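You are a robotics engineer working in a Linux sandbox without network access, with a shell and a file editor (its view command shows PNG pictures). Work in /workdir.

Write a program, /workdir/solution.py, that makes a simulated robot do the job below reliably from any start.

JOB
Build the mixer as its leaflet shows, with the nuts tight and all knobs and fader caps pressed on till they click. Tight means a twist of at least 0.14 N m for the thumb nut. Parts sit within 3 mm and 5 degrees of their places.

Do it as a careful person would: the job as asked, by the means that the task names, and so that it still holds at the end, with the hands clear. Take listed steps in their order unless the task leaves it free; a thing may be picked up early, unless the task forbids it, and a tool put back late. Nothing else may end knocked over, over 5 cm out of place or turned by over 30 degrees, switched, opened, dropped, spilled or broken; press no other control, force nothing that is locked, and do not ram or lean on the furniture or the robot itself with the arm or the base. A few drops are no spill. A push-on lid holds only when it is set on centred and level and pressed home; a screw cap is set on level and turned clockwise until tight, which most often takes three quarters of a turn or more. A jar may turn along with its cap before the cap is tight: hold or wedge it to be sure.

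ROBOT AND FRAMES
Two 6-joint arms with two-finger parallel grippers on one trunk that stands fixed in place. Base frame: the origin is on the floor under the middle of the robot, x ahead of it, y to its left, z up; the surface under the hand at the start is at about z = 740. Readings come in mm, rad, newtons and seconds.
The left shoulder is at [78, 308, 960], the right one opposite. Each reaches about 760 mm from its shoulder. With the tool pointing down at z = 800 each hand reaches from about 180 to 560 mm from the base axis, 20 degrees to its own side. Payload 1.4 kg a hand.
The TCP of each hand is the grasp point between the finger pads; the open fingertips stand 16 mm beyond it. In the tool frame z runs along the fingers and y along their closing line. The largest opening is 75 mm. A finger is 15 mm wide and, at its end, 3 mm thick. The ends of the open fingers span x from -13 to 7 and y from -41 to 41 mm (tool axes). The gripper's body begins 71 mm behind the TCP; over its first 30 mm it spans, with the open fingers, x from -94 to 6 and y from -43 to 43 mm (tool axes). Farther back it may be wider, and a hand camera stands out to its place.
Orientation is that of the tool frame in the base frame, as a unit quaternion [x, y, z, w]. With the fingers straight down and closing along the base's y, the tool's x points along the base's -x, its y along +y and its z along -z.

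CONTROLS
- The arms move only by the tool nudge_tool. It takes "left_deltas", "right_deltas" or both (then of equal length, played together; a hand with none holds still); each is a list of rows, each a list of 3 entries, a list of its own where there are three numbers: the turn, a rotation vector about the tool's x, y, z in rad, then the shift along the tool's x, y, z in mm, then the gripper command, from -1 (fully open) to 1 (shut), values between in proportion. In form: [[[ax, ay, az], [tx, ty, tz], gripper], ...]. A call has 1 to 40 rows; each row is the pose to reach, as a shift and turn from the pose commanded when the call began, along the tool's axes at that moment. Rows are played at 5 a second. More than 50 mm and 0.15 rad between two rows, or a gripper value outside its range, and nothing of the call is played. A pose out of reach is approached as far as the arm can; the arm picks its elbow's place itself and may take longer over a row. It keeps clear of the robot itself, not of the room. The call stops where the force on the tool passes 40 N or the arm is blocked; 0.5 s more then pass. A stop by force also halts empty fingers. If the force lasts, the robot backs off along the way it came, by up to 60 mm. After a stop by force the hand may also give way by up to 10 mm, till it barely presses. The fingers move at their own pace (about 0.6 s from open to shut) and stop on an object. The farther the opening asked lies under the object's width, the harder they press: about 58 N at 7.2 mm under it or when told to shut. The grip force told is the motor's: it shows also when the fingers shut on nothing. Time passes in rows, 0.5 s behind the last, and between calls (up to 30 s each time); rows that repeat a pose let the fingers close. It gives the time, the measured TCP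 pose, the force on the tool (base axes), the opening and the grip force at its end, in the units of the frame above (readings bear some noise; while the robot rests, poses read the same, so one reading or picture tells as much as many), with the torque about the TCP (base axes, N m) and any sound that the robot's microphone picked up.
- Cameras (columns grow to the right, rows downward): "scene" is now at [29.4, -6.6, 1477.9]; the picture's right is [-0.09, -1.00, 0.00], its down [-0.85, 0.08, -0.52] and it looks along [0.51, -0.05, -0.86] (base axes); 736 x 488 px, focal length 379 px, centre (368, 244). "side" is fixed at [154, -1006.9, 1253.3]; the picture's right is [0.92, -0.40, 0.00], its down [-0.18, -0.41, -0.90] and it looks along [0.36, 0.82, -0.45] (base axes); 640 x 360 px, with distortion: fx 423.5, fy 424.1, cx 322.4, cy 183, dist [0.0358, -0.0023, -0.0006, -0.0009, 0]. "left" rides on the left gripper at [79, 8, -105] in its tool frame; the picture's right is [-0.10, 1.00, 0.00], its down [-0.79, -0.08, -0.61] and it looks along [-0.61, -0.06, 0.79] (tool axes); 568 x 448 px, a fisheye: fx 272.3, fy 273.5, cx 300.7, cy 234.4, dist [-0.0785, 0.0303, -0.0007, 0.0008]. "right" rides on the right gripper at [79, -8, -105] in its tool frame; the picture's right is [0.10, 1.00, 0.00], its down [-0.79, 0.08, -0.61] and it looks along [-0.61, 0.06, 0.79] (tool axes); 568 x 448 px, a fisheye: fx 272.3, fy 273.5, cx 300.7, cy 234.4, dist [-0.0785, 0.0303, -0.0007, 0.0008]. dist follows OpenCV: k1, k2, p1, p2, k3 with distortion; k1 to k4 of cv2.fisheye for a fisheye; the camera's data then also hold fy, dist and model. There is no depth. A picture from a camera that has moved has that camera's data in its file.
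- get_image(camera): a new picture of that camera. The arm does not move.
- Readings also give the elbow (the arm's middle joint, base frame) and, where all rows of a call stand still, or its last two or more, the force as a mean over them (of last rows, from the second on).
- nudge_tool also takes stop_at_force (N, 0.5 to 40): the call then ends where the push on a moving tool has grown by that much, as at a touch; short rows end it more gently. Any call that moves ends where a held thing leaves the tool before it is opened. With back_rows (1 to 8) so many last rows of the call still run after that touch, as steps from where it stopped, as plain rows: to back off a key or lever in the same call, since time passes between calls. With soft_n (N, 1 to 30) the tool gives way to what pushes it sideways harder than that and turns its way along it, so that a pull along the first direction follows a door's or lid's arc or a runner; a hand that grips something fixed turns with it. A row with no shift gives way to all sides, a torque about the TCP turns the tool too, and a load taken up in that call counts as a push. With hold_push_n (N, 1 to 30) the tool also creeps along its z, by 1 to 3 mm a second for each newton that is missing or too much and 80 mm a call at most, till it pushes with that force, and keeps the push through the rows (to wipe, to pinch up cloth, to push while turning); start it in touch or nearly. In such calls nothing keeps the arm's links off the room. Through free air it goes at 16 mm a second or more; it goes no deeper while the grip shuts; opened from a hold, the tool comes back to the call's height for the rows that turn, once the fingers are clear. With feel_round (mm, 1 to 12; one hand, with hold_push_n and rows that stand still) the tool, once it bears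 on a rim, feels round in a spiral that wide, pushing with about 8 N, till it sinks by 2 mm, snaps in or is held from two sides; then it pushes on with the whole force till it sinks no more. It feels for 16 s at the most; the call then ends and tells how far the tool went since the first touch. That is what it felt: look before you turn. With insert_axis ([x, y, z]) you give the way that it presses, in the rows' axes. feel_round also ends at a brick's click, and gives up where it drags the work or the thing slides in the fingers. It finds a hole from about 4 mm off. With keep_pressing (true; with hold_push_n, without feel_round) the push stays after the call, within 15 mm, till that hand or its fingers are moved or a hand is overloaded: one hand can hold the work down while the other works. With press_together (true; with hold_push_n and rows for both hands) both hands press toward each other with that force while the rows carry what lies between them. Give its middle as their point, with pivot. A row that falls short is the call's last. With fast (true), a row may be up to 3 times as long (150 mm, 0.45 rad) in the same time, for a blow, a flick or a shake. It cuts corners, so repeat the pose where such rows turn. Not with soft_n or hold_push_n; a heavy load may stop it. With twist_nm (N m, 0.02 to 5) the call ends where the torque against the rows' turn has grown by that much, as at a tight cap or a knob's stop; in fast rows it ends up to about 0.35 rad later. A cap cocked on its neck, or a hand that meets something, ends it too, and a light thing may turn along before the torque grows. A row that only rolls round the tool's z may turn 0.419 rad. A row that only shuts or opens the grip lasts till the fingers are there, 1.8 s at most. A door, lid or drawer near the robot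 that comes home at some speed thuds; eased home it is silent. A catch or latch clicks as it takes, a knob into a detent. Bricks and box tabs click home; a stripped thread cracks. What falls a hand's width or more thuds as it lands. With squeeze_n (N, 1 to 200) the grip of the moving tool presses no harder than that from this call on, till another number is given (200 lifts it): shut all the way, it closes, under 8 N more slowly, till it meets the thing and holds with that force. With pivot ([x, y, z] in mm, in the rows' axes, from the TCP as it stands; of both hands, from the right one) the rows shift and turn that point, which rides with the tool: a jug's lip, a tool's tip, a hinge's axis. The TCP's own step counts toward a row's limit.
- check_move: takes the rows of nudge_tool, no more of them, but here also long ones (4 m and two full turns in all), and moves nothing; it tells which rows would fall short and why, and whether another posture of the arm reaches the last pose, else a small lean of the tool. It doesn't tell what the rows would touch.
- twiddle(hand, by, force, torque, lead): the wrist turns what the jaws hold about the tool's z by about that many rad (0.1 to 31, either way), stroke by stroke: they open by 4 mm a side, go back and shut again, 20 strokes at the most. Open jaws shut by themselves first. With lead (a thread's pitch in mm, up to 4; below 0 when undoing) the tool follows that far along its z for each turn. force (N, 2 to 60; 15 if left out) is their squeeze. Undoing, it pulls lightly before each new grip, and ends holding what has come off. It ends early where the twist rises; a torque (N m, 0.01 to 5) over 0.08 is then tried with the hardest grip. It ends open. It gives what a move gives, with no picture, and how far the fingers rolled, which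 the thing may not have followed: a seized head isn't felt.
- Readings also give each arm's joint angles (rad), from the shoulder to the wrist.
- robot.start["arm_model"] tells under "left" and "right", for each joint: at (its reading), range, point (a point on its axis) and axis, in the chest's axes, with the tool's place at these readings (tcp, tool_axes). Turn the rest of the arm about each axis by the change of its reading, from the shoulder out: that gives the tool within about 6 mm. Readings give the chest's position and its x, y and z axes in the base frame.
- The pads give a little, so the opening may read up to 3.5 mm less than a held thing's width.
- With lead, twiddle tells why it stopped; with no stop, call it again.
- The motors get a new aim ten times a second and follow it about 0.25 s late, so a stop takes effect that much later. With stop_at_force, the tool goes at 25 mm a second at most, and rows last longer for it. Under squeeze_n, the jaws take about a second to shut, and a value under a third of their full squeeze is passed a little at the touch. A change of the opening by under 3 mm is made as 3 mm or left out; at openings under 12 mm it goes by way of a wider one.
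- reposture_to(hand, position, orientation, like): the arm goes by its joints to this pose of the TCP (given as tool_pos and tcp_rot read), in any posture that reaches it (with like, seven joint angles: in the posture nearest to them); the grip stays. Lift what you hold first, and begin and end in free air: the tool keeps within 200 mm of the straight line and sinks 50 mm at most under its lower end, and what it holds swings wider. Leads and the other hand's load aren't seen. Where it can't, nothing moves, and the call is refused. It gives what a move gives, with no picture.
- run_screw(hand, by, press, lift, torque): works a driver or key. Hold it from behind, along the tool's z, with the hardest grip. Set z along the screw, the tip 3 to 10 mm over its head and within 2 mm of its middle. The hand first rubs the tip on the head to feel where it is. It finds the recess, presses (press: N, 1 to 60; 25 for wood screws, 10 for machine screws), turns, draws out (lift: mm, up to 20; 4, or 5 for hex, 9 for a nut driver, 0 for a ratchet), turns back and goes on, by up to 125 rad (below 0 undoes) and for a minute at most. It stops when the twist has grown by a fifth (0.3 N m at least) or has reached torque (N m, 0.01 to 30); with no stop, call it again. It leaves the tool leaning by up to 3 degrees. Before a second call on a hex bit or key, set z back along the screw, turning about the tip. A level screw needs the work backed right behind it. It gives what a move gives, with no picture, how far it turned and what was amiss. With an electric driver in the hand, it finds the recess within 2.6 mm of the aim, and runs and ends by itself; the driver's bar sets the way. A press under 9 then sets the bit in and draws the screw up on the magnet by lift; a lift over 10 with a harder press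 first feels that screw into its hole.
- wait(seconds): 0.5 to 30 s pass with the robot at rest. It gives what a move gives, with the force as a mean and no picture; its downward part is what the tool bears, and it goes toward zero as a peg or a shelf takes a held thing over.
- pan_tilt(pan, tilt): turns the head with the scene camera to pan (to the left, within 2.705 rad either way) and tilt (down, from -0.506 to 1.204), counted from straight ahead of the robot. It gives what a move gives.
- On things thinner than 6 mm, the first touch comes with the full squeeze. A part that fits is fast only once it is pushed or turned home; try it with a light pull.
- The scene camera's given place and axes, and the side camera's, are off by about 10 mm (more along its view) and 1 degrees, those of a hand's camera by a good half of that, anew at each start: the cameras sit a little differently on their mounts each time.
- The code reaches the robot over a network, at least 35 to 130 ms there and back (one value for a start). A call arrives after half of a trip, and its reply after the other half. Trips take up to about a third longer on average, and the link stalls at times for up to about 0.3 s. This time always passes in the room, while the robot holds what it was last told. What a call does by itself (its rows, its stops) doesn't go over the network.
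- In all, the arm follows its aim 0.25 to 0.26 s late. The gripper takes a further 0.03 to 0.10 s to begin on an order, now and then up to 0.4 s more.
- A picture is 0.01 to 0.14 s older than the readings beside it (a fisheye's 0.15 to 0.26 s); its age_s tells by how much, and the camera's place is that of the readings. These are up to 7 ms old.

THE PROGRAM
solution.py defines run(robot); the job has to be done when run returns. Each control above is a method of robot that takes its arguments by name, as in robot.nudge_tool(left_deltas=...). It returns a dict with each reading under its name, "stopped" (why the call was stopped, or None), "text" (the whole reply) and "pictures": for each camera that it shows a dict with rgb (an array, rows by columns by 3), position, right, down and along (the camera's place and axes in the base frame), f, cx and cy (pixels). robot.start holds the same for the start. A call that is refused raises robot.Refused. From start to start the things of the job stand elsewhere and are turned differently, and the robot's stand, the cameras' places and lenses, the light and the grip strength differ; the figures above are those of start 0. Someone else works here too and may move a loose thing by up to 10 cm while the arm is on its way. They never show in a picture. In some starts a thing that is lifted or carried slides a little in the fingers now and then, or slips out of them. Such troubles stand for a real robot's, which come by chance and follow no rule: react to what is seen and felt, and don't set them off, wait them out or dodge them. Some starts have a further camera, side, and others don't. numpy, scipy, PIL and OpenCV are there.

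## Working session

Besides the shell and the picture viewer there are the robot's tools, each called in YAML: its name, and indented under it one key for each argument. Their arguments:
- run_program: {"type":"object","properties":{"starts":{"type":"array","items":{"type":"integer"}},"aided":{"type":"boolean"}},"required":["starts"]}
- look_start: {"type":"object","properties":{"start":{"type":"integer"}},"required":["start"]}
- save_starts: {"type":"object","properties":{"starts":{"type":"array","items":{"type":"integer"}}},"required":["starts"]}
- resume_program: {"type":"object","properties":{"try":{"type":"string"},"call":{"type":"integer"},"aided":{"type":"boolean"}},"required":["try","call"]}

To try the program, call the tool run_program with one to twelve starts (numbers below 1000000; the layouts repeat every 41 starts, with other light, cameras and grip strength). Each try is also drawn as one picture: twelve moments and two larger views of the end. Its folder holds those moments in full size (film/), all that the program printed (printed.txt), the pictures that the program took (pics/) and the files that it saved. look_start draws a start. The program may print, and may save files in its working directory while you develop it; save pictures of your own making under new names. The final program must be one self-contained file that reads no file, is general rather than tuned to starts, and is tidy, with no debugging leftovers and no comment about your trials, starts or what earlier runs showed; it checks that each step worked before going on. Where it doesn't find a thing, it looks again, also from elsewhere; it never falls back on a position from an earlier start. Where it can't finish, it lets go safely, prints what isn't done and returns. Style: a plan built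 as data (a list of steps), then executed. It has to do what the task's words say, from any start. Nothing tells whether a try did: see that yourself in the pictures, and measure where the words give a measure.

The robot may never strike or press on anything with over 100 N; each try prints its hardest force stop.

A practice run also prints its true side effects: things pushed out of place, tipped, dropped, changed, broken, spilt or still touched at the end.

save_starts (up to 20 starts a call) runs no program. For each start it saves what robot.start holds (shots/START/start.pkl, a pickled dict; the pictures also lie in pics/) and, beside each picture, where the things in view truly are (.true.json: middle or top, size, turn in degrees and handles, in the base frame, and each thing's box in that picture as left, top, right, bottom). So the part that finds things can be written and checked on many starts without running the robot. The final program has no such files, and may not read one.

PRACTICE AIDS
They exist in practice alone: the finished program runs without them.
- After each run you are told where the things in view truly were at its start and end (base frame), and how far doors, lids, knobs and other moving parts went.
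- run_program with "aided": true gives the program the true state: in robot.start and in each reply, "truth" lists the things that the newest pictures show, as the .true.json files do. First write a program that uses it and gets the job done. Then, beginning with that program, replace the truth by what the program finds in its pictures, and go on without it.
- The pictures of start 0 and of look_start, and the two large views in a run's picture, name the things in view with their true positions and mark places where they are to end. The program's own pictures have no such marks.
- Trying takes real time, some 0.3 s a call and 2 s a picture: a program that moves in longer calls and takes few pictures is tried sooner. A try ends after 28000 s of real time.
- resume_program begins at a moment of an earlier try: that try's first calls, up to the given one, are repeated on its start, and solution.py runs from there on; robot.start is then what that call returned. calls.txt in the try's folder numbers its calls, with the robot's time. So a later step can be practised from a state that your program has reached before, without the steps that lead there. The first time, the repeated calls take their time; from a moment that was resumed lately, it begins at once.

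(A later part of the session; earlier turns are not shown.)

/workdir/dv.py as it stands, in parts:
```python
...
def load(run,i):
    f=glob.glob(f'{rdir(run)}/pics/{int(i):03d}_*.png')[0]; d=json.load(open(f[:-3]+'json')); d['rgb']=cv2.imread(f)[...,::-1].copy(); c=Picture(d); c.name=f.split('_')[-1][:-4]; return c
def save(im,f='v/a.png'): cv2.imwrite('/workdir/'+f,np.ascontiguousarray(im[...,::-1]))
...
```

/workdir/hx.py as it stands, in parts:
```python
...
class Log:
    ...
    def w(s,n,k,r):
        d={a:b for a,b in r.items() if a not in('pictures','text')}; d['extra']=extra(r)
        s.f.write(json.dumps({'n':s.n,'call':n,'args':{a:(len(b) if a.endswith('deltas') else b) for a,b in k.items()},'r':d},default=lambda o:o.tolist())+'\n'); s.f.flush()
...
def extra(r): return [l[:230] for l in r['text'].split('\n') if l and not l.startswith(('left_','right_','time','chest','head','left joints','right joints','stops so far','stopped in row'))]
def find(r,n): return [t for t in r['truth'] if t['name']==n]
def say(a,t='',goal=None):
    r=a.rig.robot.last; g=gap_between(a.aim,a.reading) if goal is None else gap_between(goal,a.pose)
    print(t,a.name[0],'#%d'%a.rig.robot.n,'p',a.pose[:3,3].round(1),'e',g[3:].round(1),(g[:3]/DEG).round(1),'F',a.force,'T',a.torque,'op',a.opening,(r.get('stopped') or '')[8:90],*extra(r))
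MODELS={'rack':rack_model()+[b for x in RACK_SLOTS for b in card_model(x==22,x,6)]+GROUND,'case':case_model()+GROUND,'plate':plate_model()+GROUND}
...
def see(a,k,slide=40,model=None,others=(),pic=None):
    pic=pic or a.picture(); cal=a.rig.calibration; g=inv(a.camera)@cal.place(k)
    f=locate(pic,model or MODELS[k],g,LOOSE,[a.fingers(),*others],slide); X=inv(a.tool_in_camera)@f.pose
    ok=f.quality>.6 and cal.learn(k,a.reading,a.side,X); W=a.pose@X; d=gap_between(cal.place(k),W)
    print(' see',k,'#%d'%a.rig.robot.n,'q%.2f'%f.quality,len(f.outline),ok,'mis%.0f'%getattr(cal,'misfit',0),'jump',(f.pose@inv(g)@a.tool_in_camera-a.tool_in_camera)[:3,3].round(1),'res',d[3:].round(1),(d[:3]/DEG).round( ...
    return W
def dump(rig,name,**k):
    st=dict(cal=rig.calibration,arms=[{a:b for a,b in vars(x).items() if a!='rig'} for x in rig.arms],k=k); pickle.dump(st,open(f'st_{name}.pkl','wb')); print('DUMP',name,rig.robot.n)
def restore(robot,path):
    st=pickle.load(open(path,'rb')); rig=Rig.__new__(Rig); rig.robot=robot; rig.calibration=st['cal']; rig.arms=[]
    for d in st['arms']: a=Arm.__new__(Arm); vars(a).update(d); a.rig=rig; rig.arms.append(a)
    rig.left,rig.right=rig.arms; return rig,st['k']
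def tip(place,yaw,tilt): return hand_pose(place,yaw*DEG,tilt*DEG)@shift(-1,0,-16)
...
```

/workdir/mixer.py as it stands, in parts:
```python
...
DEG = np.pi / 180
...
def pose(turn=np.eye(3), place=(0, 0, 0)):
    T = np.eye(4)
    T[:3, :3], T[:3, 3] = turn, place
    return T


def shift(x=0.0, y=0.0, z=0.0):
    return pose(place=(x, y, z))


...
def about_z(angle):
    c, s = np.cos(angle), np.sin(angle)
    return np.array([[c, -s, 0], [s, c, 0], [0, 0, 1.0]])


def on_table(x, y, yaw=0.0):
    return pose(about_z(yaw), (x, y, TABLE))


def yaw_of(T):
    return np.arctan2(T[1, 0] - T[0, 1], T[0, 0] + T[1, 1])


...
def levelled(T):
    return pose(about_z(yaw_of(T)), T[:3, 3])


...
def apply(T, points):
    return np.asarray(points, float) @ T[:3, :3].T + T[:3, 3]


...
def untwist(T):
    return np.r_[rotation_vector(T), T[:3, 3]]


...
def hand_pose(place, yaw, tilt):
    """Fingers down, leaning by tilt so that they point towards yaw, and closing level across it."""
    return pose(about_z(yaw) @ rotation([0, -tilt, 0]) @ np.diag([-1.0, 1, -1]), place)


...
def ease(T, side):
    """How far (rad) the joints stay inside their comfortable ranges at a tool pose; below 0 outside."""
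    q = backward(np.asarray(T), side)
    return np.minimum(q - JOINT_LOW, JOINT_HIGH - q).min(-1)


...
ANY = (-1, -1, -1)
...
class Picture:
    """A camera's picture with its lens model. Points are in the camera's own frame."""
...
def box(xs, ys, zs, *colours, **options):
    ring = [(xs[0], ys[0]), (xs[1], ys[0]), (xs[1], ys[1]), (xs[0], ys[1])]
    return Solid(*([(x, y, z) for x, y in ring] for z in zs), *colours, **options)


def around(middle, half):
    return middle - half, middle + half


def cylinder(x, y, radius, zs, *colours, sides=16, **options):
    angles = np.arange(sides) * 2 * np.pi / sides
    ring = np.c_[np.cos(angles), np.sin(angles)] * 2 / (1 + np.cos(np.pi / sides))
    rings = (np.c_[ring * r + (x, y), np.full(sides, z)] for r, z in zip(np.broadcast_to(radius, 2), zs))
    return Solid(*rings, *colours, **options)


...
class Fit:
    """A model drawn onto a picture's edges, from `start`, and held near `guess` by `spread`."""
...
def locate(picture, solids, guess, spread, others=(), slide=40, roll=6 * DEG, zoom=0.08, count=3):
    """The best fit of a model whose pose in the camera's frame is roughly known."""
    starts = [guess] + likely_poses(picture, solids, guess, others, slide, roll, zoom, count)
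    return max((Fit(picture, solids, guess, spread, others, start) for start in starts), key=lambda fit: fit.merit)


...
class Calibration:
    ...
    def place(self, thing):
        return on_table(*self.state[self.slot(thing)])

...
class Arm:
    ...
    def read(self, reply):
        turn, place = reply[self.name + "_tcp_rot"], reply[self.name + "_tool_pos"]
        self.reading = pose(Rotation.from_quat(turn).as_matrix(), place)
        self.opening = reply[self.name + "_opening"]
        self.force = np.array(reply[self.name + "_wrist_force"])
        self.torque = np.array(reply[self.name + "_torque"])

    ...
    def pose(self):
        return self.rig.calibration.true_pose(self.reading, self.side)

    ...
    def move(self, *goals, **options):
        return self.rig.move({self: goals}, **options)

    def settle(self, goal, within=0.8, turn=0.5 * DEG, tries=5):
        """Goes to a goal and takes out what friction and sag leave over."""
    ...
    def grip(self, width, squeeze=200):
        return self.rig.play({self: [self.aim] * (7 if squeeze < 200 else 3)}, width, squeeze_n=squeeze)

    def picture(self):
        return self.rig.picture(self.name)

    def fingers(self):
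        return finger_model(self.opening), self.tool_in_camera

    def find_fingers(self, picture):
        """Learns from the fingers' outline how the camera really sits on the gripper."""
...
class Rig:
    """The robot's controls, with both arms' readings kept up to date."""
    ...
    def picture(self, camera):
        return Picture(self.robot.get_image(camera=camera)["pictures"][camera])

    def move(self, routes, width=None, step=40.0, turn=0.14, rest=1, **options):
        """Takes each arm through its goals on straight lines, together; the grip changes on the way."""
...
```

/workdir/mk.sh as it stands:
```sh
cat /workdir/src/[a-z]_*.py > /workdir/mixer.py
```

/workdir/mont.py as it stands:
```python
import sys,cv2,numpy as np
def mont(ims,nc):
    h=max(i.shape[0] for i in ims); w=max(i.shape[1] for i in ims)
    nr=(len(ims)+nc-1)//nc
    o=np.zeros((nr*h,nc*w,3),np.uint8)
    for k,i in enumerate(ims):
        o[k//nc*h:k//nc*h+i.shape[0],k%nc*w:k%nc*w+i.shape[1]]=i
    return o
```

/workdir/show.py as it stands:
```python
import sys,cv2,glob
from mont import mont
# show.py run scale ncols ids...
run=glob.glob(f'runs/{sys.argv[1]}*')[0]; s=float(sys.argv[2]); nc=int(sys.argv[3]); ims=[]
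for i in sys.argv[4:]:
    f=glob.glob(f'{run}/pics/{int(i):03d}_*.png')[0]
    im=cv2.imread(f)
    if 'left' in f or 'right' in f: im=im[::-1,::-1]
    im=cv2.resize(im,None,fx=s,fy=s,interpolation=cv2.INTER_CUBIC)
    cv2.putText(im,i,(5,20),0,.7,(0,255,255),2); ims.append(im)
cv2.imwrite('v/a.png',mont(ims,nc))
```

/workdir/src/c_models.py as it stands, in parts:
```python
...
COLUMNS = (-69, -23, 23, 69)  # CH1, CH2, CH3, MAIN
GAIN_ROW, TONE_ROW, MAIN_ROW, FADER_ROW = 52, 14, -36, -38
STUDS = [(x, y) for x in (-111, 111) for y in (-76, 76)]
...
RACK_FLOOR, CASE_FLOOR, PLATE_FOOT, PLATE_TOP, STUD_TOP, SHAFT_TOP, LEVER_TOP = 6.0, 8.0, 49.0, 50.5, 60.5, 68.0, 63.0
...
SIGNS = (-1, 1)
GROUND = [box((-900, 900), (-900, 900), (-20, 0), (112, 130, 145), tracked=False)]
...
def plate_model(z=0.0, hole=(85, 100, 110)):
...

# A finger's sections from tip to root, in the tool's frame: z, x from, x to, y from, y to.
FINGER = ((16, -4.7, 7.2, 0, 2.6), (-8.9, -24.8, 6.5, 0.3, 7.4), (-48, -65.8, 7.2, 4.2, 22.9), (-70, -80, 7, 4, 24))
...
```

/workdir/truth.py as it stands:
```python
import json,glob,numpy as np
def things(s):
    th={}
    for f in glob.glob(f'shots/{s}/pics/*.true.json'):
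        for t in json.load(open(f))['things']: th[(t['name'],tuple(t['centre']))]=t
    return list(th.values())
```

View /workdir/v/a.png

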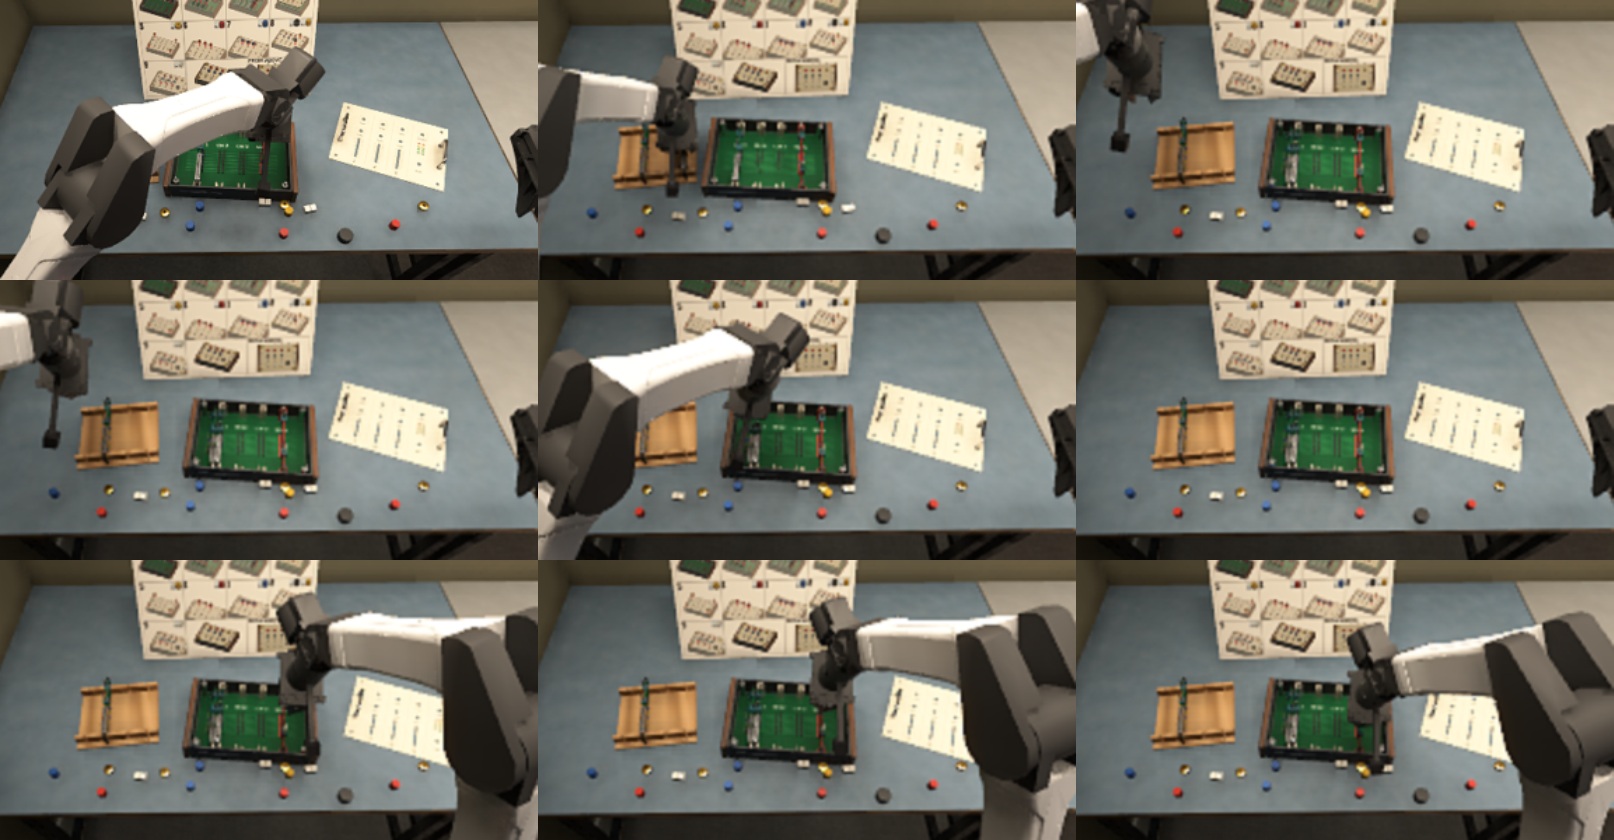

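```bash
cd /workdir; python3 - <<'E'
s=open('src/c_models.py').read()
s=s.replace('''# A finger's sections''','''def knob_model(radius, height, colour):
    return [cylinder(0, 0, radius, (0, height - 2.4), colour, colour, sides=20),
            cylinder(0, 0, (radius, radius - 1.4), (height - 2.4, height), colour, colour, sides=20)]


def nut_model(brass=(150, 115, 30)):
    return [cylinder(0, 0, (7, 9.4), (0, 3.7), brass, brass, sides=20), cylinder(0, 0, 9.4, (3.7, 11.3), brass, brass, sides=20),
            cylinder(0, 0, (9.4, 3), (11.3, 13), brass, brass, sides=20), cylinder(0, 0, 2.5, (13, 13.02), (40, 28, 8), flat=True)]


def cap_model():
    return [box((-6.6, 6.6), (-11.9, 11.9), (0, 12.4), (215, 205, 195), (95, 98, 98))]


PART_MODELS = {"nut": nut_model(), "red": knob_model(8.5, 18, (140, 30, 28)), "blue": knob_model(8.5, 18, (35, 65, 140)),
               "yellow": knob_model(8.5, 18, (160, 125, 20)), "black": knob_model(14, 18, ANY), "cap": cap_model()}


def closed_model():
    """What shows of the mixer once the faceplate is on."""
    solids = [box((-126.7, 126.7), (-89.5, 89.5), (2, PLATE_FOOT), (48, 48, 50), (48, 48, 50))]
    solids += [box((s * 126.7, s * 137.1), (-90.7, 90.7), (2, 48.2), (125, 85, 60)) for s in SIGNS]
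    solids += [cylinder(x, y, 1.9, (PLATE_TOP, STUD_TOP), ANY, sides=8) for x, y in STUDS]
    for x in COLUMNS:
        main = x == COLUMNS[-1]
        solids += [cylinder(x, y, 2.5, (PLATE_TOP, SHAFT_TOP), (170, 165, 160), (125, 115, 105), sides=10)
                   for y in (GAIN_ROW, MAIN_ROW if main else TONE_ROW)]
        if not main:
            solids.append(box(around(x, 1.2), around(FADER_ROW, 4), (PLATE_TOP, LEVER_TOP), ANY))
    return solids + plate_model(PLATE_FOOT, (70, 65, 55))


# A finger's sections''')
open('src/c_models.py','w').write(s)
E
sh mk.sh
cat >> hx.py <<'E'
MODELS['closed']=closed_model()+GROUND
def part_on_table(a,kind,p,yaw=0,slide=30):
    pic=a.picture(); C=a.camera; g=inv(C)@on_table(p[0],p[1],yaw)
    f=locate(pic,PART_MODELS[kind]+GROUND,g,(1e-3,1e-3,.5 if kind=='cap' else 1e-3,30,30,.7),[a.fingers()],slide,roll=0,zoom=0)
    W=C@f.pose; r=W[:3,3]-C[:3,3]; w=C[:3,3]+r*(740-C[2,3])/r[2]
    f=Fit(pic,PART_MODELS[kind]+GROUND,inv(C)@on_table(w[0],w[1],yaw_of(W)),(1e-3,1e-3,.5 if kind=='cap' else 1e-3,30,30,.7),[a.fingers()],spacing=2,reaches=(4,2.5,2)); W=C@f.pose
    print(' part',kind,'#%d'%a.rig.robot.n,'q%.2f'%f.quality,len(f.outline),W[:3,3].round(1),'moved',(W[:2,3]-p[:2]).round(1),'yaw %.1f'%(yaw_of(W)/DEG)); return levelled(W)
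def part_held(a,kind,X,pic=None,sp=(.02,.02,.02,3,3,1)):
    pic=pic or a.picture(); f=Fit(pic,PART_MODELS[kind],a.tool_in_camera@X,sp,[a.fingers()],spacing=2,reaches=(6,4,2.5,2)); Y=inv(a.tool_in_camera)@f.pose; d=untwist(inv(X)@Y)
    print(' held',kind,'#%d'%a.rig.robot.n,'q%.2f'%f.quality,len(f.outline),d[3:].round(1),(d[:3]/DEG).round(1)); return Y,pic
def truly(robot,n,near):
    ts=find(robot.last,n); t=min(ts,key=lambda t:norm(np.subtract(t['centre'][:2],near[:2]))) if ts else None; print(' truth',t and {k:v for k,v in t.items() if k not in('name','size','box')})
E
cat > solution.py <<'E'
import sys; sys.path.insert(0,'/workdir')
from hx import *
def run(robot):
    robot=Log(robot); rig,_=restore(robot,'/workdir/runs/013_start12/st_plate.pkl'); L,R=rig.arms; cal=rig.calibration; robot.n=246
    R.picture(); tr=find(robot.last,'faceplate'); print(tr)
    if abs(tr[0]['centre'][2]-808)>1: return
    G=cal.place('case')@inv(on_table(499,-31,-94*DEG)); C=MODELS['closed']
    R.move(tip((350,-400,900),0,0),width=45)
    p=apply(G,(379,338,740)); t=16; L.move(tip(p+(0,0,100),0,t),width=32); L.settle(tip(p+(0,0,30),0,t)); P=part_on_table(L,'blue',p)
    H=tip((0,0,6),0,t); L.settle(P@H); L.grip(0); say(L,'grip'); X=inv(L.pose)@P; L.move(shift(z=30)@L.pose,step=10); X,_=part_held(L,'blue',X)
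    L.move(shift(z=100)@L.pose); S=shift(-69,14,0)@pose(about_z(60*DEG)); W=cal.place('case')
    L.move(shift(z=110)@W@S@inv(X)); L.settle(shift(z=76)@W@S@inv(X)); pic=L.picture(); W=see(L,'case',15,C,[(PART_MODELS['blue'],L.tool_in_camera@X)],pic); part_held(L,'blue',X,pic); W=levelled(W)
    L.settle(shift(z=72)@W@S@inv(X),.5); pic=L.picture(); W=levelled(see(L,'case',5,C,[(PART_MODELS['blue'],L.tool_in_camera@X)],pic)); print('rel',(inv(W@S)@L.pose@X)[:3,3])
    for z in (68,64,60,56,52,48,44,40,36):
        r=L.move(shift(z=z)@W@S@inv(X),step=2,rest=2); print('z',z,(inv(W@S)@L.pose@X)[:3,3],L.force,r['stopped'],extra(r))
        if r['stopped']: break
    part_held(L,'blue',X); truly(robot,'blue knob',(514,38))
    L.move(shift(z=-1)@L.pose); L.grip(30); L.trim*=0; L.move(shift(z=40)@L.pose); L.picture(); truly(robot,'blue knob',(514,38)); dump(rig,'knob')
E
```

```text
(no output)
```

resume_program:
  try: "013_start12"
  call: 246
  aided: true

```text
start 12: the program ran to its end; ended at 298 s after 1 calls; force stops 0; side effects: none; picture: runs/015_start12/film.png
truly, at the start (base frame, mm): mixer case middle [557.0, -74.0, 770.0], turned -88.0 degrees; channel card middle [522.0, 289.0, 776.0], turned -85.0 degrees; channel card middle [534.0, 157.0, 776.0], turned -85.0 degrees; channel card middle [526.0, 245.0, 776.0], turned -85.0 degrees; main card middle [530.0, 201.0, 776.0], turned -85.0 degrees; faceplate middle [552.0, -402.0, 758.0], turned -111.0 degrees; thumb nut middle [377.0, 110.0, 746.0], turned -3.0 degrees; thumb nut middle [385.0, 226.0, 746.0], turned 6.0 degrees; thumb nut middle [425.0, -152.0, 746.0], turned 141.0 degrees; thumb nut middle [385.0, -428.0, 746.0], turned -53.0 degrees; red knob middle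 [328.0, -131.0, 749.0], turned -41.0 degrees; red knob middle [335.0, 232.0, 749.0], turned -178.0 degrees; red knob middle [344.0, -357.0, 749.0], turned 55.0 degrees; blue knob middle [379.0, 338.0, 749.0], turned 106.0 degrees; blue knob middle [347.0, 56.0, 749.0], turned 17.0 degrees; blue knob middle [391.0, 38.0, 749.0], turned 29.0 degrees
truly, at the end (base frame, mm): mixer case middle [499.0, -31.0, 770.0], turned -94.0 degrees; channel card middle [504.0, 38.0, 778.0], turned -94.0 degrees; channel card middle [497.0, -54.0, 778.0], turned -94.0 degrees; channel card middle [501.0, -8.0, 778.0], turned -94.0 degrees; main card middle [495.0, -100.0, 778.0], turned -94.0 degrees; faceplate middle [497.0, -23.0, 826.0], turned -87.0 degrees; thumb nut middle [377.0, 110.0, 746.0], turned -3.0 degrees; thumb nut middle [385.0, 226.0, 746.0], turned 6.0 degrees; thumb nut middle [393.0, -139.0, 746.0], turned 160.0 degrees; thumb nut middle [385.0, -428.0, 746.0], turned -53.0 degrees; red knob middle [328.0, -131.0, 749.0], turned -41.0 degrees; red knob middle [335.0, 232.0, 749.0], turned -178.0 degrees; red knob middle [344.0, -357.0, 749.0], turned 55.0 degrees; blue knob middle [379.0, 338.0, 749.0], turned 106.0 degrees; blue knob middle [347.0, 56.0, 749.0], turned 17.0 degrees; blue knob middle [391.0, 38.0, 749.0], turned 29.0 degrees
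[{'name': 'faceplate', 'centre': [497.0, -23.0, 826.0], 'size': [250.0, 180.0, 35.0], 'yaw': -87.0, 'tilt': 0, 'foot_top_z': [808.0, 844.0]}]
```

```bash
cd /workdir; python3 show.py 013 1.15 3 230 232 248 256 263 284
```

```text
(no output)
```

View /workdir/v/a.png

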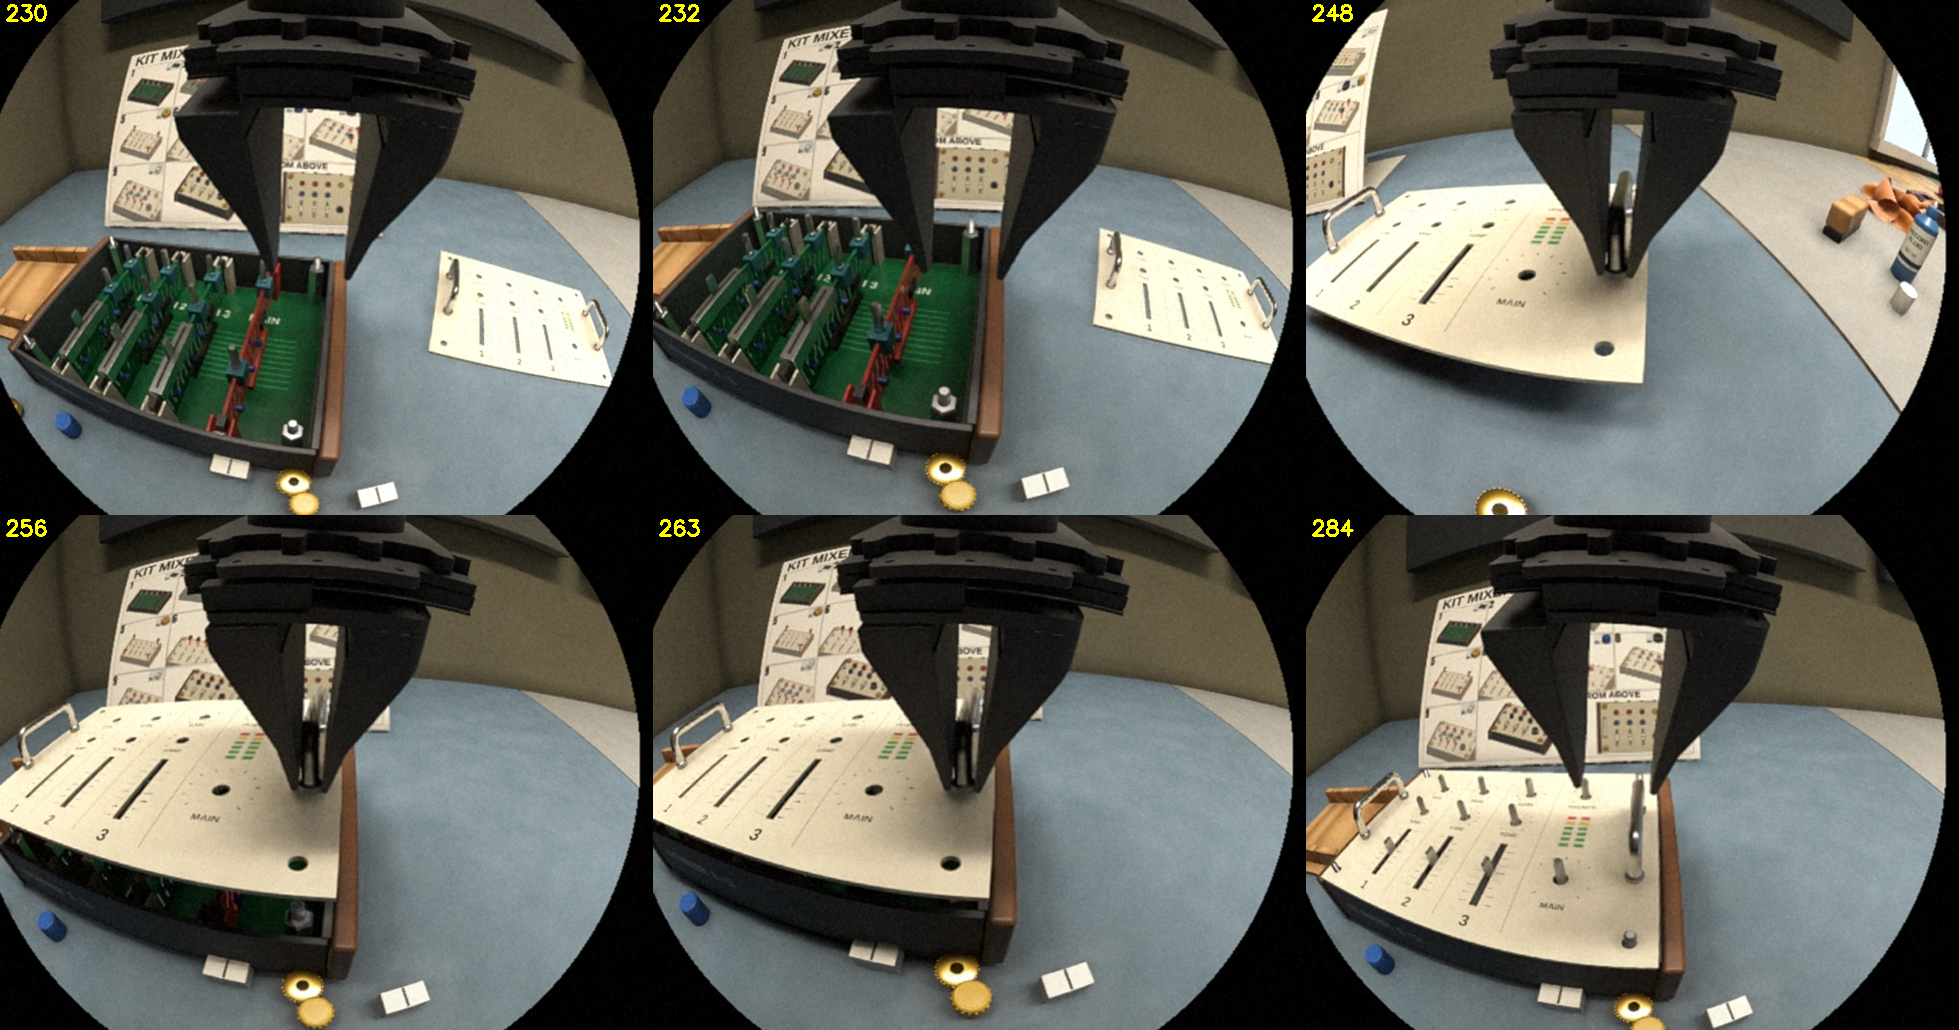

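```bash
cd /workdir; python3 - <<'E'
from truth import things
import numpy as np
for s in range(25):
    th=things(s); g=lambda n:[t for t in th if t['name']==n]
    f=lambda n:'(%d,%d,%d)'%(*g(n)[0]['centre'][:2],g(n)[0]['yaw']) if g(n) else '-'
    far=[(t['name'][:3],int(t['centre'][0]),int(t['centre'][1])) for t in th if t['size'][0]<30 and 'card' not in t['name'] and min(np.hypot(t['centre'][0]-60,t['centre'][1]-y) for y in(300,-300))>520]
    ys=[t['centre'][1] for t in th if 'knob' in t['name'] or 'nut' in t['name']]
    print(s,f('mixer case'),f('main card'),f('faceplate'),int(min(ys)),int(max(ys)),far)
E
cat > solution.py <<'E'
import sys; sys.path.insert(0,'/workdir')
from hx import *
def run(robot):
    robot=Log(robot); rig=Rig(robot); L,R=rig.arms
    for a in rig.arms: a.find_fingers(Picture(robot.start['pictures'][a.name]))
    out=[]; seen={}
    def pic(a):
        p=a.picture(); out.append((a.name,a.reading,a.opening,robot.last['pictures'][a.name]))
        for t in robot.last['truth']: seen[t['name'],tuple(t['centre'])]=t
    for t in robot.start['truth']: seen[t['name'],tuple(t['centre'])]=t
    for arm,s in((L,1),(R,-1)):
        for x,y,z,yaw,tilt in((340,400,970,0,-5),(360,230,970,-25,0),(340,60,960,-10,-8),(450,150,1000,-20,-5),(470,380,1000,10,-10),(300,480,960,20,0)):
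            g=hand_pose((x,y*s,z),yaw*s*DEG,tilt*DEG); r=rig.move({arm:[g]},width=0,rest=3); pic(arm)
            if r['stopped'] or ease(g,s)<0: print(x,y,ease(g,s),r['stopped'])
    rig.picture('scene')
    pickle.dump(dict(pics=out,truth=list(seen.values()),tic={a.name:a.tool_in_camera for a in rig.arms},scene=robot.last['pictures']['scene']),open('survey.pkl','wb'))
E
```

```text
0 (610,-85,85) (628,160,-92) (660,-494,-61) -452 291 []
1 (572,108,-79) (528,354,-90) (541,-284,-98) -208 506 [('thu', 703, 504), ('blu', 557, 506), ('blu', 590, -108)]
2 (616,30,-90) (598,313,-85) (634,-312,-179) -194 504 [('thu', 656, 504)]
3 (628,120,-96) (617,350,-92) (628,-239,95) -264 521 [('red', 607, 521)]
4 (675,-14,-95) (652,267,-89) (760,-406,40) -285 392 [('blu', 521, -59)]
5 (626,53,-86) (634,314,-85) (576,-275,89) -428 520 [('blu', 575, 480), ('blu', 585, -121)]
6 (561,29,-90) (595,268,-92) (548,-319,-11) -160 371 [('blu', 571, -138)]
7 (596,14,-89) (576,275,-92) (744,-406,-95) -354 328 [('blu', 697, 328)]
8 (592,95,-96) (545,335,-92) (625,-300,-171) -304 484 []
9 (557,115,-84) (503,358,-82) (680,-276,22) -290 510 []
10 (622,4,76) (650,298,-75) (673,-339,-117) -382 476 []
11 (612,-64,-99) (587,202,-95) (608,-406,-79) -215 357 [('thu', 603, 357)]
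12 (557,-74,-88) (530,201,-85) (552,-402,-111) -428 338 []
13 (631,-100,-95) (598,225,-124) (679,-403,-13) -206 276 []
14 (591,-18,-89) (597,253,-93) (661,-390,-13) -291 410 []
15 (565,75,-88) (565,332,-103) (727,-301,5) -328 376 []
16 (589,22,-86) (631,274,-95) (621,-332,-85) -278 430 [('red', 701, 430)]
17 (559,60,-91) (543,290,-92) (632,-354,-172) -378 451 [('thu', 570, 433), ('red', 627, 451), ('blu', 645, -167)]
18 (580,18,-88) (636,295,-81) (726,-351,144) -356 484 [('red', 562, 460)]
19 (616,38,-106) (637,280,-92) (653,-293,-88) -381 523 [('red', 578, 523)]
20 (554,41,-94) (591,309,-69) (592,-303,-123) -299 470 [('thu', 560, 470)]
21 (605,54,-111) (651,337,-75) (643,-265,-97) -344 431 []
22 (565,57,-88) (614,296,-81) (674,-287,177) -176 371 []
23 (588,44,-88) (604,309,-92) (600,-323,170) -271 515 [('thu', 559, 515)]
24 (541,-95,91) (543,202,-105) (578,-443,109) -355 249 []
```

run_program:
  starts: [1,2,7,16,17,10]
  aided: true

```text
start 1: the program ran to its end; ended at 26 s after 25 calls; force stops 0; side effects: none; picture: runs/016_start1/film.png
truly, at the start (base frame, mm): mixer case middle [572.0, 108.0, 770.0], turned -79.0 degrees; channel card middle [529.0, 442.0, 776.0], turned -90.0 degrees; channel card middle [528.0, 310.0, 776.0], turned -90.0 degrees; channel card middle [528.0, 398.0, 776.0], turned -90.0 degrees; main card middle [528.0, 354.0, 776.0], turned -90.0 degrees; faceplate middle [541.0, -284.0, 758.0], turned -98.0 degrees; thumb nut middle [703.0, 504.0, 746.0], turned -38.0 degrees; thumb nut middle [343.0, 424.0, 746.0], turned 132.0 degrees; thumb nut middle [374.0, 194.0, 746.0], turned -152.0 degrees; thumb nut middle [337.0, -208.0, 746.0], turned -106.0 degrees; red knob middle [327.0, 269.0, 749.0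], turned 23.0 degrees; red knob middle [419.0, 278.0, 749.0], turned -171.0 degrees; red knob middle [378.0, -21.0, 749.0], turned 4.0 degrees; blue knob middle [557.0, 506.0, 749.0], turned -95.0 degrees; blue knob middle [590.0, -108.0, 749.0], turned -139.0 degrees; blue knob middle [388.0, 361.0, 749.0], turned 122.0 degrees
truly, at the end (base frame, mm): mixer case middle [572.0, 108.0, 770.0], turned -79.0 degrees; channel card middle [529.0, 442.0, 776.0], turned -90.0 degrees; channel card middle [528.0, 310.0, 776.0], turned -90.0 degrees; channel card middle [528.0, 398.0, 776.0], turned -90.0 degrees; main card middle [528.0, 354.0, 776.0], turned -90.0 degrees; faceplate middle [541.0, -284.0, 758.0], turned -98.0 degrees; thumb nut middle [703.0, 504.0, 746.0], turned -38.0 degrees; thumb nut middle [343.0, 424.0, 746.0], turned 132.0 degrees; thumb nut middle [374.0, 194.0, 746.0], turned -152.0 degrees; thumb nut middle [337.0, -208.0, 746.0], turned -106.0 degrees; red knob middle [327.0, 269.0, 749.0], turned 23.0 degrees; red knob middle [419.0, 278.0, 749.0], turned -171.0 degrees; red knob middle [378.0, -21.0, 749.0], turned 4.0 degrees; blue knob middle [557.0, 506.0, 749.0], turned -95.0 degrees; blue knob middle [590.0, -108.0, 749.0], turned -139.0 degrees; blue knob middle [388.0, 361.0, 749.0], turned 122.0 degrees
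340 60 -0.12220497728998625 None
450 150 -0.6857174804939801 None
470 380 -0.8020775623222733 None
340 60 -0.12220497728998625 None
450 150 -0.6857174804939801 None
470 380 -0.8020775623222733 None

start 2: the program ran to its end; ended at 24 s after 25 calls; force stops 0; side effects: none; picture: runs/016_start2/film.png
truly, at the start (base frame, mm): mixer case middle [616.0, 30.0, 770.0], turned -90.0 degrees; channel card middle [590.0, 401.0, 776.0], turned -85.0 degrees; channel card middle [602.0, 269.0, 776.0], turned -85.0 degrees; channel card middle [594.0, 357.0, 776.0], turned -85.0 degrees; main card middle [598.0, 313.0, 776.0], turned -85.0 degrees; faceplate middle [634.0, -312.0, 758.0], turned -179.0 degrees; thumb nut middle [468.0, 405.0, 746.0], turned 22.0 degrees; thumb nut middle [656.0, 504.0, 746.0], turned 34.0 degrees; thumb nut middle [424.0, -67.0, 746.0], turned -30.0 degrees; thumb nut middle [439.0, 58.0, 746.0], turned 177.0 degrees; red knob middle [477.0, 143.0, 749.0], turned 27.0 degrees; red knob middle [416.0, 12.0, 749.0], turned 112.0 degrees; red knob middle [516.0, -194.0, 749.0], turned -85.0 degrees; blue knob middle [433.0, 236.0, 749.0], turned 107.0 degrees; blue knob middle [448.0, -121.0, 749.0], turned 39.0 degrees; blue knob middle [459.0, 329.0, 749.0], turned 70.0 degrees
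truly, at the end (base frame, mm): mixer case middle [616.0, 30.0, 770.0], turned -90.0 degrees; channel card middle [590.0, 401.0, 776.0], turned -85.0 degrees; channel card middle [602.0, 269.0, 776.0], turned -85.0 degrees; channel card middle [594.0, 357.0, 776.0], turned -85.0 degrees; main card middle [598.0, 313.0, 776.0], turned -85.0 degrees; faceplate middle [634.0, -312.0, 758.0], turned -179.0 degrees; thumb nut middle [468.0, 405.0, 746.0], turned 22.0 degrees; thumb nut middle [656.0, 504.0, 746.0], turned 34.0 degrees; thumb nut middle [424.0, -67.0, 746.0], turned -30.0 degrees; thumb nut middle [439.0, 58.0, 746.0], turned 177.0 degrees; red knob middle [477.0, 143.0, 749.0], turned 27.0 degrees; red knob middle [416.0, 12.0, 749.0], turned 112.0 degrees; red knob middle [516.0, -194.0, 749.0], turned -85.0 degrees; blue knob middle [433.0, 236.0, 749.0], turned 107.0 degrees; blue knob middle [448.0, -121.0, 749.0], turned 39.0 degrees; blue knob middle [459.0, 329.0, 749.0], turned 70.0 degrees
340 60 -0.12220497728998625 None
450 150 -0.6857174804939801 None
470 380 -0.8020775623222733 None
340 60 -0.12220497728998625 None
450 150 -0.6857174804939801 None
470 380 -0.8020775623222733 None

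start 7: the program ran to its end; ended at 25 s after 25 calls; force stops 0; side effects: none; picture: runs/016_start7/film.png
truly, at the start (base frame, mm): mixer case middle [596.0, 14.0, 770.0], turned -89.0 degrees; channel card middle [579.0, 363.0, 776.0], turned -92.0 degrees; channel card middle [574.0, 231.0, 776.0], turned -92.0 degrees; channel card middle [578.0, 319.0, 776.0], turned -92.0 degrees; main card middle [576.0, 275.0, 776.0], turned -92.0 degrees; faceplate middle [744.0, -406.0, 758.0], turned -95.0 degrees; thumb nut middle [454.0, 222.0, 746.0], turned -88.0 degrees; thumb nut middle [401.0, 208.0, 746.0], turned 56.0 degrees; thumb nut middle [452.0, -88.0, 746.0], turned 82.0 degrees; thumb nut middle [475.0, -354.0, 746.0], turned 153.0 degrees; red knob middle [382.0, 113.0, 749.0], turned -2.0 degrees; red knob middle [380.0, 261.0, 749.0], turned 33.0 degrees; red knob middle [402.0, -167.0, 749.0], turned -149.0 degrees; blue knob middle [697.0, 328.0, 749.0], turned -92.0 degrees; blue knob middle [500.0, -158.0, 749.0], turned -164.0 degrees; blue knob middle [429.0, 103.0, 749.0], turned 170.0 degrees
truly, at the end (base frame, mm): mixer case middle [596.0, 14.0, 770.0], turned -89.0 degrees; channel card middle [579.0, 363.0, 776.0], turned -92.0 degrees; channel card middle [574.0, 231.0, 776.0], turned -92.0 degrees; channel card middle [578.0, 319.0, 776.0], turned -92.0 degrees; main card middle [576.0, 275.0, 776.0], turned -92.0 degrees; faceplate middle [744.0, -406.0, 758.0], turned -95.0 degrees; thumb nut middle [454.0, 222.0, 746.0], turned -88.0 degrees; thumb nut middle [401.0, 208.0, 746.0], turned 56.0 degrees; thumb nut middle [452.0, -88.0, 746.0], turned 82.0 degrees; thumb nut middle [475.0, -354.0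, 746.0], turned 153.0 degrees; red knob middle [382.0, 113.0, 749.0], turned -2.0 degrees; red knob middle [380.0, 261.0, 749.0], turned 33.0 degrees; red knob middle [402.0, -167.0, 749.0], turned -149.0 degrees; blue knob middle [697.0, 328.0, 749.0], turned -92.0 degrees; blue knob middle [500.0, -158.0, 749.0], turned -164.0 degrees; blue knob middle [429.0, 103.0, 749.0], turned 170.0 degrees
340 60 -0.12220497728998625 None
450 150 -0.6857174804939801 None
470 380 -0.8020775623222733 None
340 60 -0.12220497728998625 None
450 150 -0.6857174804939801 None
470 380 -0.8020775623222733 None

start 16: the program ran to its end; ended at 25 s after 25 calls; force stops 0; side effects: none; picture: runs/016_start16/film.png
truly, at the start (base frame, mm): mixer case middle [589.0, 22.0, 770.0], turned -86.0 degrees; channel card middle [639.0, 361.0, 776.0], turned -95.0 degrees; channel card middle [627.0, 230.0, 776.0], turned -95.0 degrees; channel card middle [635.0, 317.0, 776.0], turned -95.0 degrees; main card middle [631.0, 274.0, 776.0], turned -95.0 degrees; faceplate middle [621.0, -332.0, 758.0], turned -85.0 degrees; thumb nut middle [501.0, 290.0, 746.0], turned 106.0 degrees; thumb nut middle [457.0, 184.0, 746.0], turned 155.0 degrees; thumb nut middle [477.0, -278.0, 746.0], turned 67.0 degrees; thumb nut middle [394.0, -46.0, 746.0], turned -101.0 degrees; red knob middle [701.0, 430.0, 749.0], turned -150.0 degrees; red knob middle [400.0, -115.0, 749.0], turned -134.0 degrees; red knob middle [423.0, 133.0, 749.0], turned 175.0 degrees; blue knob middle [433.0, -61.0, 749.0], turned 65.0 degrees; blue knob middle [434.0, 22.0, 749.0], turned 132.0 degrees; blue knob middle [378.0, 311.0, 749.0], turned 71.0 degrees
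truly, at the end (base frame, mm): mixer case middle [589.0, 22.0, 770.0], turned -86.0 degrees; channel card middle [639.0, 361.0, 776.0], turned -95.0 degrees; channel card middle [627.0, 230.0, 776.0], turned -95.0 degrees; channel card middle [635.0, 317.0, 776.0], turned -95.0 degrees; main card middle [631.0, 274.0, 776.0], turned -95.0 degrees; faceplate middle [621.0, -332.0, 758.0], turned -85.0 degrees; thumb nut middle [501.0, 290.0, 746.0], turned 106.0 degrees; thumb nut middle [457.0, 184.0, 746.0], turned 155.0 degrees; thumb nut middle [477.0, -278.0, 746.0], turned 67.0 degrees; thumb nut middle [394.0, -46.0, 746.0], turned -101.0 degrees; red knob middle [701.0, 430.0, 749.0], turned -150.0 degrees; red knob middle [400.0, -115.0, 749.0], turned -134.0 degrees; red knob middle [423.0, 133.0, 749.0], turned 175.0 degrees; blue knob middle [433.0, -61.0, 749.0], turned 65.0 degrees; blue knob middle [434.0, 22.0, 749.0], turned 132.0 degrees; blue knob middle [378.0, 311.0, 749.0], turned 71.0 degrees
340 60 -0.12220497728998625 None
450 150 -0.6857174804939801 None
470 380 -0.8020775623222733 None
340 60 -0.12220497728998625 None
450 150 -0.6857174804939801 None
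470 380 -0.8020775623222733 None

start 17: the program ran to its end; ended at 25 s after 25 calls; force stops 0; side effects: none; picture: runs/016_start17/film.png
truly, at the start (base frame, mm): mixer case middle [559.0, 60.0, 770.0], turned -91.0 degrees; channel card middle [546.0, 378.0, 776.0], turned -92.0 degrees; channel card middle [542.0, 246.0, 776.0], turned -92.0 degrees; channel card middle [544.0, 334.0, 776.0], turned -92.0 degrees; main card middle [543.0, 290.0, 776.0], turned -92.0 degrees; faceplate middle [632.0, -354.0, 758.0], turned -172.0 degrees; thumb nut middle [389.0, 369.0, 746.0], turned -126.0 degrees; thumb nut middle [570.0, 433.0, 746.0], turned -171.0 degrees; thumb nut middle [417.0, -314.0, 746.0], turned 88.0 degrees; thumb nut middle [460.0, -378.0, 746.0], turned 3.0 degrees; red knob middle [627.0, 451.0, 749.0], turned -26.0 degrees; red knob middle [423.0, 148.0, 749.0], turned 76.0 degrees; red knob middle [421.0, -84.0, 749.0], turned 105.0 degrees; blue knob middle [425.0, 84.0, 749.0], turned 39.0 degrees; blue knob middle [645.0, -167.0, 749.0], turned -52.0 degrees; blue knob middle [384.0, -98.0, 749.0], turned -172.0 degrees
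truly, at the end (base frame, mm): mixer case middle [559.0, 60.0, 770.0], turned -91.0 degrees; channel card middle [546.0, 378.0, 776.0], turned -92.0 degrees; channel card middle [542.0, 246.0, 776.0], turned -92.0 degrees; channel card middle [544.0, 334.0, 776.0], turned -92.0 degrees; main card middle [543.0, 290.0, 776.0], turned -92.0 degrees; faceplate middle [632.0, -354.0, 758.0], turned -172.0 degrees; thumb nut middle [389.0, 369.0, 746.0], turned -126.0 degrees; thumb nut middle [570.0, 433.0, 746.0], turned -171.0 degrees; thumb nut middle [417.0, -314.0, 746.0], turned 88.0 degrees; thumb nut middle [460.0, -378.0, 746.0], turned 3.0 degrees; red knob middle [627.0, 451.0, 749.0], turned -26.0 degrees; red knob middle [423.0, 148.0, 749.0], turned 76.0 degrees; red knob middle [421.0, -84.0, 749.0], turned 105.0 degrees; blue knob middle [425.0, 84.0, 749.0], turned 39.0 degrees; blue knob middle [645.0, -167.0, 749.0], turned -52.0 degrees; blue knob middle [384.0, -98.0, 749.0], turned -172.0 degrees
340 60 -0.12220497728998625 None
450 150 -0.6857174804939801 None
470 380 -0.8020775623222733 None
340 60 -0.12220497728998625 None
450 150 -0.6857174804939801 None
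470 380 -0.8020775623222733 None

start 10: the program ran to its end; ended at 26 s after 25 calls; force stops 0; side effects: none; picture: runs/016_start10/film.png
truly, at the start (base frame, mm): mixer case middle [622.0, 4.0, 770.0], turned 76.0 degrees; channel card middle [627.0, 383.0, 776.0], turned -75.0 degrees; channel card middle [661.0, 255.0, 776.0], turned -75.0 degrees; channel card middle [639.0, 340.0, 776.0], turned -75.0 degrees; main card middle [650.0, 298.0, 776.0], turned -75.0 degrees; faceplate middle [673.0, -339.0, 758.0], turned -117.0 degrees; thumb nut middle [406.0, 168.0, 746.0], turned -79.0 degrees; thumb nut middle [463.0, 183.0, 746.0], turned -93.0 degrees; thumb nut middle [499.0, -210.0, 746.0], turned 146.0 degrees; thumb nut middle [501.0, -269.0, 746.0], turned -100.0 degrees; red knob middle [375.0, 292.0, 749.0], turned -67.0 degrees; red knob middle [508.0, 349.0, 749.0], turned -15.0 degrees; red knob middle [508.0, -319.0, 749.0], turned 105.0 degrees; blue knob middle [507.0, 429.0, 749.0], turned 22.0 degrees; blue knob middle [492.0, -382.0, 749.0], turned -76.0 degrees; blue knob middle [523.0, 476.0, 749.0], turned -145.0 degrees
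truly, at the end (base frame, mm): mixer case middle [622.0, 4.0, 770.0], turned 76.0 degrees; channel card middle [627.0, 383.0, 776.0], turned -75.0 degrees; channel card middle [661.0, 255.0, 776.0], turned -75.0 degrees; channel card middle [639.0, 340.0, 776.0], turned -75.0 degrees; main card middle [650.0, 298.0, 776.0], turned -75.0 degrees; faceplate middle [673.0, -339.0, 758.0], turned -117.0 degrees; thumb nut middle [406.0, 168.0, 746.0], turned -79.0 degrees; thumb nut middle [463.0, 183.0, 746.0], turned -93.0 degrees; thumb nut middle [499.0, -210.0, 746.0], turned 146.0 degrees; thumb nut middle [501.0, -269.0, 746.0], turned -100.0 degrees; red knob middle [375.0, 292.0, 749.0], turned -67.0 degrees; red knob middle [508.0, 349.0, 749.0], turned -15.0 degrees; red knob middle [508.0, -319.0, 749.0], turned 105.0 degrees; blue knob middle [507.0, 429.0, 749.0], turned 22.0 degrees; blue knob middle [492.0, -382.0, 749.0], turned -76.0 degrees; blue knob middle [523.0, 476.0, 749.0], turned -145.0 degrees
340 60 -0.12220497728998625 None
450 150 -0.6857174804939801 None
470 380 -0.8020775623222733 None
340 60 -0.12220497728998625 None
450 150 -0.6857174804939801 None
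470 380 -0.8020775623222733 None
```

```bash
cd /workdir; python3 - <<'E'
from dv import *
d=pickle.load(open('runs/016_start16/survey.pkl','rb'))
save(mont([np.ascontiguousarray(p[3]['rgb'][:340,40:][::-1,::-1]) for p in d['pics']],3))
E
```

```text
(no output)
```

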